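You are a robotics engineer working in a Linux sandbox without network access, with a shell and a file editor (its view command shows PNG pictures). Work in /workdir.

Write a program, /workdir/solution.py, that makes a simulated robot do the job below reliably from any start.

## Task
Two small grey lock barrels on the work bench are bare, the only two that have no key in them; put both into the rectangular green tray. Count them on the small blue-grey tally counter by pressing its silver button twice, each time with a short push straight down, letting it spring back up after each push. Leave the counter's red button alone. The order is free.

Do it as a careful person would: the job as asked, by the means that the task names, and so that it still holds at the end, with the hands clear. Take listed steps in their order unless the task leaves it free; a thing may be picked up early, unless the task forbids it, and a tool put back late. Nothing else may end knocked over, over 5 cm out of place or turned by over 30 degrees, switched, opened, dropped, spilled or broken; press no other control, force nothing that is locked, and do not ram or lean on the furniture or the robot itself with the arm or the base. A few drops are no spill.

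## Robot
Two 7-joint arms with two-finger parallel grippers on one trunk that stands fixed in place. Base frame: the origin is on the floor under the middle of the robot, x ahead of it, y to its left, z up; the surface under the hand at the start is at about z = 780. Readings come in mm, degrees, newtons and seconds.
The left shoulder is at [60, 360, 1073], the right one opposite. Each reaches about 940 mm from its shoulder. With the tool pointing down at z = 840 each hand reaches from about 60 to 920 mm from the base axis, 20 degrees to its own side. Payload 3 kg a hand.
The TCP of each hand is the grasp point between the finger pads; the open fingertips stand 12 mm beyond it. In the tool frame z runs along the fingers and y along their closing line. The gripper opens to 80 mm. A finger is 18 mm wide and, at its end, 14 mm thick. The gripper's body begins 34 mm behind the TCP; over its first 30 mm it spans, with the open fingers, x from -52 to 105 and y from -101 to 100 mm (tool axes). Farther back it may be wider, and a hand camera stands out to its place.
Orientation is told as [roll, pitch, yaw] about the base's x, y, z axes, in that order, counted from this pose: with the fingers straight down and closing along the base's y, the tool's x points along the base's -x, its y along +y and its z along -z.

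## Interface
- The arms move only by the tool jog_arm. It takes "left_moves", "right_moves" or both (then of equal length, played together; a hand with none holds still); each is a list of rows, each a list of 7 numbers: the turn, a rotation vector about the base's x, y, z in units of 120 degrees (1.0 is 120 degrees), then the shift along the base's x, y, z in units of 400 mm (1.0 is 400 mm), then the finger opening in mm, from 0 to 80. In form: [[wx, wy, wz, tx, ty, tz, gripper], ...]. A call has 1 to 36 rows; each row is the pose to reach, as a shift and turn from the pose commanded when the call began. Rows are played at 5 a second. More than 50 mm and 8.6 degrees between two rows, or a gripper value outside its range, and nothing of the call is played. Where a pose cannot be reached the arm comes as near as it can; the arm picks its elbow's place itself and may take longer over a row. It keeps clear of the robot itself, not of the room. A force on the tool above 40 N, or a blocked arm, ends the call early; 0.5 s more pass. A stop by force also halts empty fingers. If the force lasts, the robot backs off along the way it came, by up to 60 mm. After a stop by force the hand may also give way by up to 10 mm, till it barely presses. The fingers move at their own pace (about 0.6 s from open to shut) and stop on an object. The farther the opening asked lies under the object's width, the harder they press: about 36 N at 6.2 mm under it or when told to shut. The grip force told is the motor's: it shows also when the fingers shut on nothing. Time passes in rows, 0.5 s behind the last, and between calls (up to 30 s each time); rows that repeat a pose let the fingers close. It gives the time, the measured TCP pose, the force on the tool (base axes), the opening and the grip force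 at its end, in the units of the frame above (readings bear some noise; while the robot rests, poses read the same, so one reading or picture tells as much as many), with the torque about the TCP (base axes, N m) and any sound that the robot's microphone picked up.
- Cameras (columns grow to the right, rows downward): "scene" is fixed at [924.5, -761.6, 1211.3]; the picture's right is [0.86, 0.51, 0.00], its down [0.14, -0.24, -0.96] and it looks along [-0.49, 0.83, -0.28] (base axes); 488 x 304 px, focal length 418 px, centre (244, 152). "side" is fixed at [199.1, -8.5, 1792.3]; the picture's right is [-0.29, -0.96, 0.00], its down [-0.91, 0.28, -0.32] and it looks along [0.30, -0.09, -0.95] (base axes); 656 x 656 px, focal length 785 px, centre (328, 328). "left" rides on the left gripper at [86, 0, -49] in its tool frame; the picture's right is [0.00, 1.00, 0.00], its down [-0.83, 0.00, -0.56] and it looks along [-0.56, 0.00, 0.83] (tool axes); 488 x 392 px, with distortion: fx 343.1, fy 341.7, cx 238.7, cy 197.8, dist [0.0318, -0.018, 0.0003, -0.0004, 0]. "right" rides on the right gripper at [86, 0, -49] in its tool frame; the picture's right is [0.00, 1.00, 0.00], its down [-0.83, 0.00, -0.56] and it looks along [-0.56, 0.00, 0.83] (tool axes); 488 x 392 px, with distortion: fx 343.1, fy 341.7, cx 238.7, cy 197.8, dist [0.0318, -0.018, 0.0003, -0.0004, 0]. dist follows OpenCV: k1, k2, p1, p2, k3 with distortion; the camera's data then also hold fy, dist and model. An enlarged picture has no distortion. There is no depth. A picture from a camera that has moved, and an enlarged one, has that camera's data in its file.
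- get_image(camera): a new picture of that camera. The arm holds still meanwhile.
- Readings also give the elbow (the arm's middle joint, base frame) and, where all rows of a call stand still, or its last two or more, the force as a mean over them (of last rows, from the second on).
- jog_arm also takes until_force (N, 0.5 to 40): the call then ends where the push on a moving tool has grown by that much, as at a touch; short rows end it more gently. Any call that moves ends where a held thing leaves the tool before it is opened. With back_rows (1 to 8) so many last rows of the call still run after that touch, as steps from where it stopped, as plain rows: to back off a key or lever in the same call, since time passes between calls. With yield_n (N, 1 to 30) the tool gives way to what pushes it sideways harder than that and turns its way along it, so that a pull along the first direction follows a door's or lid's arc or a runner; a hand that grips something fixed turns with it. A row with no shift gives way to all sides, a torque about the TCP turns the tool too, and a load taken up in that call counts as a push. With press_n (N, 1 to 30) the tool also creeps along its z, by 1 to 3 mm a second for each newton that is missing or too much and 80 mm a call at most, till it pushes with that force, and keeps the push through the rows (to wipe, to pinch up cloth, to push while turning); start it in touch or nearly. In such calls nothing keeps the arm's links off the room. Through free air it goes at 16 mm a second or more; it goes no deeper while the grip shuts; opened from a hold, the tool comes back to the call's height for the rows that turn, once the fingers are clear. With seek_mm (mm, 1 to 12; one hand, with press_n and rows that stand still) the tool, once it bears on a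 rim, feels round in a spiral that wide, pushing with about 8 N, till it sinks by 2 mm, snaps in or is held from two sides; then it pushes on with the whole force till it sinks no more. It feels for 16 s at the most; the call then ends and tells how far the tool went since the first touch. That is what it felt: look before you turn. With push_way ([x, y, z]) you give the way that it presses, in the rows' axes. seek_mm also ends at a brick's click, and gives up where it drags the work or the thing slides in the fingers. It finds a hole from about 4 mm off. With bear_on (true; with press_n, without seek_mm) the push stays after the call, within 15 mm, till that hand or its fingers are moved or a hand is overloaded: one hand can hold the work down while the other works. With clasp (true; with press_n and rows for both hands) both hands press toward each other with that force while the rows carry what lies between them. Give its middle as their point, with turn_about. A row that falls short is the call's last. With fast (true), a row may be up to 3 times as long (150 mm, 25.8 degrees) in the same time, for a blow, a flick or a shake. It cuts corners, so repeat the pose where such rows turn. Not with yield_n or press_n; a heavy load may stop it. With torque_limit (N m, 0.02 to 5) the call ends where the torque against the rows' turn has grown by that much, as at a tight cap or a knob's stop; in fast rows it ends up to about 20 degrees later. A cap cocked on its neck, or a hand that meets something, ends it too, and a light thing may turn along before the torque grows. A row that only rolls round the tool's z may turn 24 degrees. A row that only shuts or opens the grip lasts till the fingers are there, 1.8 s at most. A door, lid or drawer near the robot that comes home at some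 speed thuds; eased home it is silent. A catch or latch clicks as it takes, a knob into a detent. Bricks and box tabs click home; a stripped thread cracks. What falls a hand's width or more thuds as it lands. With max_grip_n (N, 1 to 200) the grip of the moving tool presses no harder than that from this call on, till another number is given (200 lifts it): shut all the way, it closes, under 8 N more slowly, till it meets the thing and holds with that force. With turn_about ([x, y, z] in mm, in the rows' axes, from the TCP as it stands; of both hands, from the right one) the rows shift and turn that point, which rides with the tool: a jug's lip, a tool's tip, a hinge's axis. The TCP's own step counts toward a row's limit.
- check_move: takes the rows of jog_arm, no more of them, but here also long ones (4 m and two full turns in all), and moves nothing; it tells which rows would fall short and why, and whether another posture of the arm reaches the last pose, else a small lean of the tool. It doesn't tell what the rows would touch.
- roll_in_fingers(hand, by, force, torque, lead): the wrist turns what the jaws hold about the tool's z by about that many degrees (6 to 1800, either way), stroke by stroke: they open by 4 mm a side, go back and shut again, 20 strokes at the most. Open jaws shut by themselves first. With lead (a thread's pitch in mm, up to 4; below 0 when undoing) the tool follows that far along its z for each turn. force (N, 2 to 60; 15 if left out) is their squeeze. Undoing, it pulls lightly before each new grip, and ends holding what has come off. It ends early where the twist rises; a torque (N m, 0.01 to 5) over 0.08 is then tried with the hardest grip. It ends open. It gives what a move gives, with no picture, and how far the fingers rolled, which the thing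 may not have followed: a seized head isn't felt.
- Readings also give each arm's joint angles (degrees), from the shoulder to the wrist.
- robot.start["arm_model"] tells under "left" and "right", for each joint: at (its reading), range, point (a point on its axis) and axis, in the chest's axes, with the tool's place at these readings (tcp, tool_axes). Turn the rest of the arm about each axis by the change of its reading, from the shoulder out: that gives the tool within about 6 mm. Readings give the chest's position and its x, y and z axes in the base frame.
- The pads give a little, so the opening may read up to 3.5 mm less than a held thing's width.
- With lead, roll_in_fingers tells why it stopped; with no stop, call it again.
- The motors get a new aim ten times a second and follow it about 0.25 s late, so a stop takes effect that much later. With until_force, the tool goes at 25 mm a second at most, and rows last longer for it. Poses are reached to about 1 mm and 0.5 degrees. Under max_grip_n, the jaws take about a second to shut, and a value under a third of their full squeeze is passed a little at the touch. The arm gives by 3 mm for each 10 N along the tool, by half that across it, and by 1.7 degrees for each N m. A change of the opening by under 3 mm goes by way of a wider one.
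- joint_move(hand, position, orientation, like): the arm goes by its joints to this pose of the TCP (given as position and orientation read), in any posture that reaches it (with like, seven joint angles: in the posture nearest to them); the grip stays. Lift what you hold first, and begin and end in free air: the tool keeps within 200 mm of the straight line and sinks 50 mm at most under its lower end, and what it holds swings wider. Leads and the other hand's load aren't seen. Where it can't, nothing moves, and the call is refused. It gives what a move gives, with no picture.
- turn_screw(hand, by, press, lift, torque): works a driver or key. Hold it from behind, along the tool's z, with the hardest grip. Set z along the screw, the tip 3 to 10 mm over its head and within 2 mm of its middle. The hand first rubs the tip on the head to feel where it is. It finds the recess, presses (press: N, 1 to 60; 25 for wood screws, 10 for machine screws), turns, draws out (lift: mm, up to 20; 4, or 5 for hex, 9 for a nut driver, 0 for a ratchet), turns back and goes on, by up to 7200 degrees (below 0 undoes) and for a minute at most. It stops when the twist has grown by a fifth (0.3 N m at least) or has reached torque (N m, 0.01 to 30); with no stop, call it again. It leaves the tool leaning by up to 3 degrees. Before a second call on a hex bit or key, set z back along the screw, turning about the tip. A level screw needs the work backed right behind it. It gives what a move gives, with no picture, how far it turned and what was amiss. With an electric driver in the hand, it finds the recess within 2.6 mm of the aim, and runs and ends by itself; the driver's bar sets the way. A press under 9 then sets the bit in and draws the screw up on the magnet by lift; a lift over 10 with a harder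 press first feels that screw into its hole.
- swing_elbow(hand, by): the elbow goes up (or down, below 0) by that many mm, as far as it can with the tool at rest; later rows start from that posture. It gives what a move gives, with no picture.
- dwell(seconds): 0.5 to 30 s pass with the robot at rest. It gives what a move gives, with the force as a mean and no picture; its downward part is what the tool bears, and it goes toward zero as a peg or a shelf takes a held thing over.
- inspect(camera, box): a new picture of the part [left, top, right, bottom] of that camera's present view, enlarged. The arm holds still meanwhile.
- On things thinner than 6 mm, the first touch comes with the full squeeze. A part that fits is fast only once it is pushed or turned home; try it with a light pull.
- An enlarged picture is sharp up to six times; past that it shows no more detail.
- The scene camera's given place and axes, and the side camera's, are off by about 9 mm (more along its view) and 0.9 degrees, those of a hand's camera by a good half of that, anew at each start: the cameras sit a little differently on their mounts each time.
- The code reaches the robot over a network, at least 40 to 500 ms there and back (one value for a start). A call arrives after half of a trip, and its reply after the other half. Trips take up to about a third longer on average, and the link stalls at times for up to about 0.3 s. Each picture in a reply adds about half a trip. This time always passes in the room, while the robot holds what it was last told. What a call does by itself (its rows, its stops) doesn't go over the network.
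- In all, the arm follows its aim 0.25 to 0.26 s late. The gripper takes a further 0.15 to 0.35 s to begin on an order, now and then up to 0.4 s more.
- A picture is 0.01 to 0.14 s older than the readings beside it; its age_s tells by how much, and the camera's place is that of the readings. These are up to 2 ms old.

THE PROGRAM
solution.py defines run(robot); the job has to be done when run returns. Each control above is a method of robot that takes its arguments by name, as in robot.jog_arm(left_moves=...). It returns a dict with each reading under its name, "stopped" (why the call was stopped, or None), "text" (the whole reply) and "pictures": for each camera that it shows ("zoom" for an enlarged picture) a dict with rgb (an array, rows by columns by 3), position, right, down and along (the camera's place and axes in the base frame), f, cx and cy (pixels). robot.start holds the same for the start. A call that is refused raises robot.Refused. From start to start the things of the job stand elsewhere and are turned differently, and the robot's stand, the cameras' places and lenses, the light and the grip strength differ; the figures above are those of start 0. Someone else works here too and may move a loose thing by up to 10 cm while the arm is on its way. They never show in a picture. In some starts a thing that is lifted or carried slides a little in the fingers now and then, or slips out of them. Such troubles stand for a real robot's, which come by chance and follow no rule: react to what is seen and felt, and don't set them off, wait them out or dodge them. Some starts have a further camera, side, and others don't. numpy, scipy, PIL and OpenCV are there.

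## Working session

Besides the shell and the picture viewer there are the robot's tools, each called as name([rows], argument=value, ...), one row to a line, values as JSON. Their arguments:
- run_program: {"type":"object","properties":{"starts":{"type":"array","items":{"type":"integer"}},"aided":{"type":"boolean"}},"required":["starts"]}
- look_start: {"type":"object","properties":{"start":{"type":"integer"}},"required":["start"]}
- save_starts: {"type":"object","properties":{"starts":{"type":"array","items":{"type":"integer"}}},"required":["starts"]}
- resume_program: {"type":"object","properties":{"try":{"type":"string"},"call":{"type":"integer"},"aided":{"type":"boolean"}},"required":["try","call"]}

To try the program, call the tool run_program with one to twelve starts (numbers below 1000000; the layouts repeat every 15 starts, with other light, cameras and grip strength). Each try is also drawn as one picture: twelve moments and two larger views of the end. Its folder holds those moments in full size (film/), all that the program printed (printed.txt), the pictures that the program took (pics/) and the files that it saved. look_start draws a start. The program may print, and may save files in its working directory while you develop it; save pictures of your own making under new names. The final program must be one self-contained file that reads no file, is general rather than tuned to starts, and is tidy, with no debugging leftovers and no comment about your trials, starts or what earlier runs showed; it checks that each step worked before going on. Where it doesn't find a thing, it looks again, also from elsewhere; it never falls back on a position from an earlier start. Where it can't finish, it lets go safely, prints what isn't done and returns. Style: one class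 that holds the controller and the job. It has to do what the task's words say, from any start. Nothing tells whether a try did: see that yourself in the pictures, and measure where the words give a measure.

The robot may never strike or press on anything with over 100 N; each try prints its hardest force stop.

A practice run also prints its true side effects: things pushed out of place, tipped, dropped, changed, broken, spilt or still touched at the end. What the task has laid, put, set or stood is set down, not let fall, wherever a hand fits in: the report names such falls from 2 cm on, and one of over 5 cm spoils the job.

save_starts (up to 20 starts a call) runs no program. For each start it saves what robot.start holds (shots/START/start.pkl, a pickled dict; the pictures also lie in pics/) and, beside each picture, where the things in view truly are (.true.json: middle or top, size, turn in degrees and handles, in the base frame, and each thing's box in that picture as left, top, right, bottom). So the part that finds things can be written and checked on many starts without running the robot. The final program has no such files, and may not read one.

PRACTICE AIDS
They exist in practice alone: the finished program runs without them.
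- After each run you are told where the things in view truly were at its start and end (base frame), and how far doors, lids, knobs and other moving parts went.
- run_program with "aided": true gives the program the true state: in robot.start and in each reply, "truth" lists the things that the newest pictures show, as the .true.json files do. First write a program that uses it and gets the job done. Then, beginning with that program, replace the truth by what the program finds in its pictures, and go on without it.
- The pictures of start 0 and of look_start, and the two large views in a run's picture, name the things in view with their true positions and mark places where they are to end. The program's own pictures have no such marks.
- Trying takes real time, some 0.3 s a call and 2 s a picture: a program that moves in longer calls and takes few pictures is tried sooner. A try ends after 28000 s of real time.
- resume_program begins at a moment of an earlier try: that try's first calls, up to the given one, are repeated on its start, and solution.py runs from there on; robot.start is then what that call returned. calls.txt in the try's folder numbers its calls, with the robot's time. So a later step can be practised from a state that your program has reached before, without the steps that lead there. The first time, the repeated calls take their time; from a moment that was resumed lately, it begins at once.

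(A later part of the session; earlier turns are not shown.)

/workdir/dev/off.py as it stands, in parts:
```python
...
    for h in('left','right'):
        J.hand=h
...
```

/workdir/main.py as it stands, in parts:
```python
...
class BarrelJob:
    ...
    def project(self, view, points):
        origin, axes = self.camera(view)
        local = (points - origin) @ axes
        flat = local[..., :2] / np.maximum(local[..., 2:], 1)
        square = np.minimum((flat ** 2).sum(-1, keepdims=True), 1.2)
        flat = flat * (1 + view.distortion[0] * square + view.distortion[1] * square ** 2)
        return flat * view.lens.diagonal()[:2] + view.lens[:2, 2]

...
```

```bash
        if opening is not None:
            self.opening[self.hand] = float(opening)
        rows = []
        for pose in poses:
            turn = Rotation.from_matrix(self.axes(pose) @ self.axes(start).T).as_rotvec(degrees=True)
            rows.append([*map(float, np.r_[turn / 120, (pose - start)[:3] / 400]),
                         self.opening[self.hand]])
        self.reading = self.robot.jog_arm(**{f"{self.hand}_moves": rows}, **options)
        measured = self.measured_pose(self.hand, (start[5] + poses[-1][5]) / 2)
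        arrived = not self.reading["stopped"] and np.linalg.norm(measured - poses[-1]) < 6
        self.pose[self.hand] = np.array(poses[-1]) if arrived else measured
        return self.reading["stopped"]

    def move(self, pose, opening=None, step=45):
        """Go straight to a pose, easing in and out, by at most step mm a row."""
        start, pose = self.pose[self.hand], np.array(pose, float)
        span = pose - start
        if abs(span).max() < 0.5 and opening in (None, self.opening[self.hand]):
            return
        pace = max(np.linalg.norm(span[:3]) / step, np.linalg.norm(span[3:]) / 7.5)
        count = int(np.ceil(pace * np.pi / 2)) + 1
        if count >= MAX_ROWS:
            self.move(start + span / 2, opening, step)
            self.move(pose, opening, step)
            return
        shares = (1 - np.cos(np.linspace(0, np.pi, count + 1)[1:])) / 2
        stopped = self.jog([start + share * span for share in (*shares, 1)], opening)
        if stopped or np.linalg.norm(self.pose[self.hand] - pose) > 15:
            raise RuntimeError(f"the {self.hand} hand did not get there ({stopped or 'out of reach'})")

    def travel(self, pose, opening=None):
        """Go to a pose by a way that stays above the things on the bench."""
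        pose = np.array(pose, float)
        safe = self.bench + TRAVEL_HEIGHT
        self.move(self.shifted(self.pose[self.hand], max(0, safe - self.pose[self.hand][2])))
        self.move(self.shifted(pose, max(0, safe - pose[2])), opening)
        self.move(pose)

    def withdraw(self):
        """Bring the working hand to the middle, well above the bench."""
        for height in (220, 330):
            self.travel([450, 100 * SIDE[self.hand], self.bench + height, 0, 0, 0], 80)

    def carry(self, pose):
        try:
            self.move(pose, step=28)
        finally:
            self.confirm_hold()

    def feel_down(self, pose):
        """Lower the hand onto a pose until it touches; return how far above the pose that was."""
        start = self.pose[self.hand]
        heights = np.r_[np.arange(start[2] - 5, pose[2] + 8, -5), np.arange(8, -7, -1.5) + pose[2]]
        self.jog([np.r_[start[:2], z, start[3:]] for z in heights[-MAX_ROWS:]], until_force=4)
        return self.pose[self.hand][2] - pose[2]

    def push(self, depth):
        """Push straight down by depth and come back at once; return whether it clicked."""
        start = self.pose[self.hand]
        shares = (0.25, 0.5, 0.75, 0.92, 1, 1, 0.4, 0)
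        stopped = self.jog([self.shifted(start, -share * depth) for share in shares])
        if stopped:
            print(f"The push was cut short: {stopped}")
        return "click" in str(self.reading.get("heard", ""))

    def grip(self, opening):
        self.jog([self.pose[self.hand]] * 3, opening)
        return self.reading[f"{self.hand}_gripper_width"]

    def holding(self):
        return (self.grasp is not None and self.opening[self.hand] == 0
                and self.reading[f"{self.hand}_gripper_width"] > BARREL_WIDTH / 2)

    def confirm_hold(self):
        if not self.holding():
            self.leads.insert(0, np.r_[self.pose[self.hand][:2], self.bench])
            self.grasp = None
            raise RuntimeError("the barrel has slipped out of the fingers")

    def measured_pose(self, hand, near_yaw):
        pose = np.r_[self.reading[f"{hand}_position"], self.reading[f"{hand}_orientation"]]
        pose[5] = near_yaw + self.wrap(pose[5] - near_yaw)
        return pose

    # ----------------------------------------------------------------- geometry

    def at_height(self, pose, height):
        return self.shifted(pose, self.bench + height - pose[2])

    @staticmethod
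    def shifted(pose, up):
        return np.array(pose, float) + [0, 0, up, 0, 0, 0]

    @staticmethod
    def axes(pose):
        return Rotation.from_euler("xyz", pose[3:], degrees=True).as_matrix() @ TOOL_DOWN

    @staticmethod
    def wrap(angle):
        return (angle + 180) % 360 - 180

    @staticmethod
    def grid(xs, ys):
        return np.stack(np.meshgrid(xs, ys, indexing="ij"), -1).reshape(-1, 2).astype(float)

    @staticmethod
    def circle(radius, count=24):
        angles = np.linspace(0, 2 * np.pi, count, endpoint=False)
        return radius * np.c_[np.cos(angles), np.sin(angles)]

    @staticmethod
    def placed(flat, origin, yaw):
        """Level points (x, y), turned by yaw and set at an origin in the room."""
        x, y = np.moveaxis(np.asarray(flat, float), -1, 0)
        cos, sin = np.cos(np.radians(yaw)), np.sin(np.radians(yaw))
        turned = cos * x - sin * y
        return origin + np.stack([turned, sin * x + cos * y, np.zeros_like(turned)], -1)

    @staticmethod
    def nearest(things, place, limit):
        def distance(thing):
            return np.linalg.norm(thing.centre[:2] - place[:2])
        return min((t for t in things if distance(t) < limit), key=distance, default=None)

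    def distance_to_axis(self, barrel, points):
        local = self.placed(points[:, :2] - barrel.centre[:2], np.zeros(3), -barrel.yaw)
        overhang = abs(local[:, 0]) - (BARREL_LENGTH - BARREL_WIDTH) / 2
        return np.hypot(np.maximum(overhang, 0), local[:, 1])

    @staticmethod
    def intersect(rays):
        """The point nearest to rays (origin, through), and by how much they miss it."""
        ways = [(through - origin) / np.linalg.norm(through - origin) for origin, through in rays]
        across = [np.eye(3) - np.outer(way, way) for way in ways]
        point = np.linalg.solve(sum(across), sum(a @ ray[0] for a, ray in zip(across, rays)))
        return point, max(np.linalg.norm(a @ (point - ray[0])) for a, ray in zip(across, rays))


def run(robot):
    BarrelJob(robot).run()
E
cat > dev/off.py <<'E'
import sys,pickle,glob,time,numpy as np,cv2
sys.path.insert(0,'/workdir')
import main
from types import SimpleNamespace as NS
np.set_printoptions(precision=1,suppress=True,linewidth=220)
def load(f):
    L=pickle.load(open(f,'rb')); J=main.BarrelJob(NS(start=L[0][1])); V=[]
    for h in('left','right'):
        J.hand=h
        vs=[(t,J.make_view(l['pictures'][h]),l) for t,l in L[1:] if h in l.get('pictures',{})]
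        J.calibrate([v for t,v,l in vs[:4]]); J.calibrated.add(h); V+=vs
    return J,V,L[0][1]['truth']
if __name__=='__main__':
  for f in sorted(glob.glob('runs/004_*/log.pkl')):
    t0=time.time(); J,V,T=load(f); print('==',f,J.mount,round(J.bench,1),'%.1fs'%(time.time()-t0))
    B=[x for x in T if x['name']=='lock barrel']; tr=[x for x in T if x['name']=='parts tray' and x['centre'][1]<300][0]; K=np.array([x for x in T if x['name']=='count key'][0]['centre'])
    s='';s2='';s3=''; t0=time.time()
    for i,(t,v,l) in enumerate(V):
        s+=f' |{i}'
        for b in J.barrels_in(v):
            k=min(B,key=lambda x:np.linalg.norm(b.centre-x['centre'])); e=(b.centre-k['centre'])[:2]
            s+=(' %.0f,%.0f,%.0f°(%.2f)'%(*e,J.wrap(b.yaw-k['yaw']),b.score)) if np.linalg.norm(e)<12 else f' FALSE{b.centre[:2]}({b.score:.2f})'
        x=J.tray_in(v)
        if x: s2+=f' |{i} '+('%.0f,%.0f,%.0f°'%(*(x.centre-tr['centre'])[:2],J.wrap(2*(x.yaw-tr['yaw']))/2))+('W' if x.whole else '')
        x=J.counter_in(v)
        if x: s3+=f' |{i} %.1f,%.1f'%tuple((x.silver-K)[:2])
    print('bar',s,'%.1fs'%(time.time()-t0)); print('tray',s2); print('ctr',s3)
E
python3 dev/off.py
```

```text
== runs/004_start0/log.pkl {'left': array([-1.5, -2.8,  1.6,  0.4,  0.1,  0.1]), 'right': array([-0.2, -2.6,  8.5, -0. , -0.1,  0.2])} 780.8 0.9s
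bar  |0 -0,-1,2°(0.87) |1 0,-3,2°(0.86) |2 0,-1,5°(0.85) |3 0,1,2°(0.88) |4 -0,-2,-1°(0.85) 4,2,-1°(0.62) |5 0,-1,1°(0.94) |6 -0,-1,3°(0.94) |7 -0,2,-2°(0.93) |8 1,-1,-7°(0.70) |9 1,-1,0°(0.84) |10 0,-2,2°(0.84) |11 0,-0,3°(0.82) |12 0,1,2°(0.83) |13 |14 |15 0.1s
tray 
ctr  |0 31.0,27.7 |9 31.4,30.4 |13 1.2,-1.4 |14 1.8,0.0 |15 -12.1,11.5
== runs/004_start1/log.pkl {'left': array([ -3.9,  -1.4, -17.7,  -0.2,   0.6,  -0.1]), 'right': array([-0.8, -4.9, -3.6, -0.2,  0.7, -0.5])} 780.4 0.9s
bar  |0 1,-2,-4°(0.81) |1 1,-3,3°(0.81) |2 1,-1,4°(0.84) |3 1,1,-1°(0.80) |4 -0,-2,5°(0.83) 5,2,0°(0.78) |5 1,-1,2°(0.90) |6 1,-0,4°(0.94) |7 1,0,-3°(0.93) |8 2,-1,-7°(0.80) |9 0,-1,3°(0.81) |10 1,-2,1°(0.84) |11 1,-1,3°(0.84) |12 1,1,2°(0.81) |13 |14 |15 0.1s
tray 
ctr  |0 0.9,-2.9 |9 31.4,28.6 |13 1.8,-1.3 |14 2.2,-0.1 |15 -11.5,11.4
== runs/004_start10/log.pkl {'left': array([ 0.3, -1.3, -5.4, -0.4, -0.4,  0.2]), 'right': array([ 1.2,  6. ,  3.5, -0.2, -0.5,  0.5])} 780.9 0.9s
bar  |0 0,0,3°(0.87) |1 -0,-1,0°(0.90) |2 -0,2,-1°(0.81) |3 1,2,2°(0.86) FALSE[ 611.4 -211.7](0.49) |4 -0,-1,1°(0.88) |5 0,-0,2°(0.95) |6 1,-0,4°(0.94) |7 0,0,-1°(0.93) |8 1,-2,-11°(0.72) |9 -1,-0,2°(0.88) |10 -1,-1,2°(0.86) |11 -2,1,2°(0.86) |12 -1,1,2°(0.87) |13 |14 |15 0.2s
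tray 
ctr  |0 0.9,-2.1 |9 -0.2,-1.5 |13 0.6,-0.2 |14 22.5,26.4 |15 1.1,0.2
== runs/004_start11/log.pkl {'left': array([ 5.1,  0.3, -6.8,  0.4,  0.1, -0.6]), 'right': array([ -2.6,  -0.3, -13.8,  -0.4,  -0.1,  -0.3])} 783.4 0.9s
bar  |0 2,-1,2°(0.86) |1 1,-3,2°(0.85) |2 2,-0,2°(0.87) |3 1,1,3°(0.89) |4 4,-0,1°(0.87) 2,3,-1°(0.74) |5 1,-0,5°(0.96) |6 -0,0,4°(0.97) |7 1,0,-2°(0.94) |8 -1,1,-11°(0.81) |9 -1,-1,-0°(0.82) |10 -2,-1,3°(0.85) |11 -4,-1,5°(0.89) |12 -2,-1,3°(0.81) |13 |14 |15 0.1s
tray 
ctr  |13 -1.3,0.2 |14 -1.3,-0.2 |15 -0.8,-0.4
== runs/004_start3/log.pkl {'left': array([ 4.1,  3.6, -9.1,  0.2,  0.1,  0.1]), 'right': array([  1.5,  -2.8, -11.7,   0.5,   0.4,   0.2])} 780.1 0.9s
bar  |0 -0,-1,3°(0.85) |1 0,-3,1°(0.84) |2 0,-0,2°(0.85) |3 0,1,3°(0.84) |4 -1,-2,4°(0.85) 4,2,-2°(0.80) |5 0,-1,2°(0.91) |6 0,-1,6°(0.94) |7 0,-1,-3°(0.93) |8 -1,-2,-7°(0.78) |9 -0,-1,-4°(0.85) |10 -1,-2,2°(0.86) |11 -1,-0,3°(0.83) |12 -1,0,2°(0.85) |13 |14 |15 0.2s
tray 
ctr  |0 30.9,27.2 |9 29.7,28.1 |13 0.6,-1.4 |14 0.5,-0.4 |15 1.3,-0.1
== runs/004_start5/log.pkl {'left': array([ 5.2,  0.8, -6.2,  0.3,  0.1, -0.6]), 'right': array([-3.6, -1.2, -8.8, -0.4,  0.1,  0.1])} 780.8 0.9s
bar  |0 0,-0,2°(0.88) |1 0,-2,2°(0.85) |2 0,-0,4°(0.86) |3 0,2,2°(0.88) |4 -0,-1,-0°(0.89) 3,2,-1°(0.84) |5 0,0,2°(0.96) |6 1,0,5°(0.95) |7 1,1,-4°(0.92) |8 0,-1,-9°(0.72) |9 0,-0,1°(0.84) |10 -1,-1,0°(0.84) |11 -1,0,5°(0.85) |12 -1,2,3°(0.85) |13 |14 |15 0.1s
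tray 
ctr  |0 31.2,28.9 |9 0.4,-0.3 |13 0.5,-0.1 |14 1.1,0.4 |15 1.6,1.0
== runs/004_start6/log.pkl {'left': array([-3.6, -2.5,  2.6,  0.4, -0.8, -0.1]), 'right': array([-1.4,  2.8, -3.1, -0.4, -0.3, -0.3])} 780.1 0.9s
bar  |0 0,0,2°(0.89) |1 0,-1,1°(0.90) |2 0,1,5°(0.89) |3 0,2,3°(0.91) |4 0,-1,2°(0.91) |5 0,0,2°(0.97) |6 -0,1,7°(0.97) |7 0,1,-2°(0.92) |8 2,0,-15°(0.68) |9 -1,-0,3°(0.87) |10 -0,-1,2°(0.90) |11 -1,0,3°(0.86) |12 -0,2,2°(0.86) |13 |14 |15 0.2s
tray 
ctr  |0 1.4,-1.9 |9 0.9,-0.9 |13 0.9,-0.0 |14 0.9,1.0 |15 1.6,1.3
== runs/004_start9/log.pkl {'left': array([-1.2,  2. , -3.4,  0. ,  0.3,  0.5]), 'right': array([-3.8, -5.8, -1.1, -0.2, -0.1, -0.3])} 780.1 0.9s
bar  |0 -0,-2,1°(0.87) |1 -0,-4,3°(0.83) |2 -1,-1,3°(0.87) |3 -0,0,2°(0.88) |4 -1,-2,1°(0.86) 3,2,-2°(0.84) |5 -0,-1,4°(0.95) |6 -1,-0,2°(0.94) |7 -1,0,-1°(0.93) |8 -0,-1,-3°(0.73) |9 -1,-1,1°(0.86) |10 -1,-2,2°(0.83) |11 -2,-0,3°(0.90) |12 -1,0,2°(0.86) |13 |14 |15 0.1s
tray 
ctr  |13 0.2,-0.2 |14 0.1,0.4 |15 -13.8,11.7
```

```bash
cd /workdir; cat > dev/masks.py <<'E'
import sys; sys.path.insert(0,'dev')
from off import *
rows=[]
for f,ids in [('004_start0',[0,15]),('004_start9',[8,15])]:
    J,V,T=load(f'runs/{f}/log.pkl')
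    for i in ids:
        t,v,l=V[i]; im=l['pictures'][v.hand]['rgb'][...,::-1]
        g=lambda m:np.dstack([(np.clip(m,0,1)*255).astype(np.uint8)]*3)
        c=np.dstack([v.ring,v.green,v.red]).astype(np.uint8)*255; c[v.rows]=255
        rows.append(np.hstack([im,g(v.steel),c,g(v.bare*1.)]))
        if i==0:
            tr=[x for x in T if x['name']=='parts tray'][0]; u=J.project(v,np.array(tr['centre'])).astype(int); print(v.rows,im[u[1],u[0],::-1],im[100,300,::-1])
cv2.imwrite('dev/a.png',np.vstack(rows))
E
python3 dev/masks.py
```

```text
272 [ 81 117  96] [176 170 163]
```

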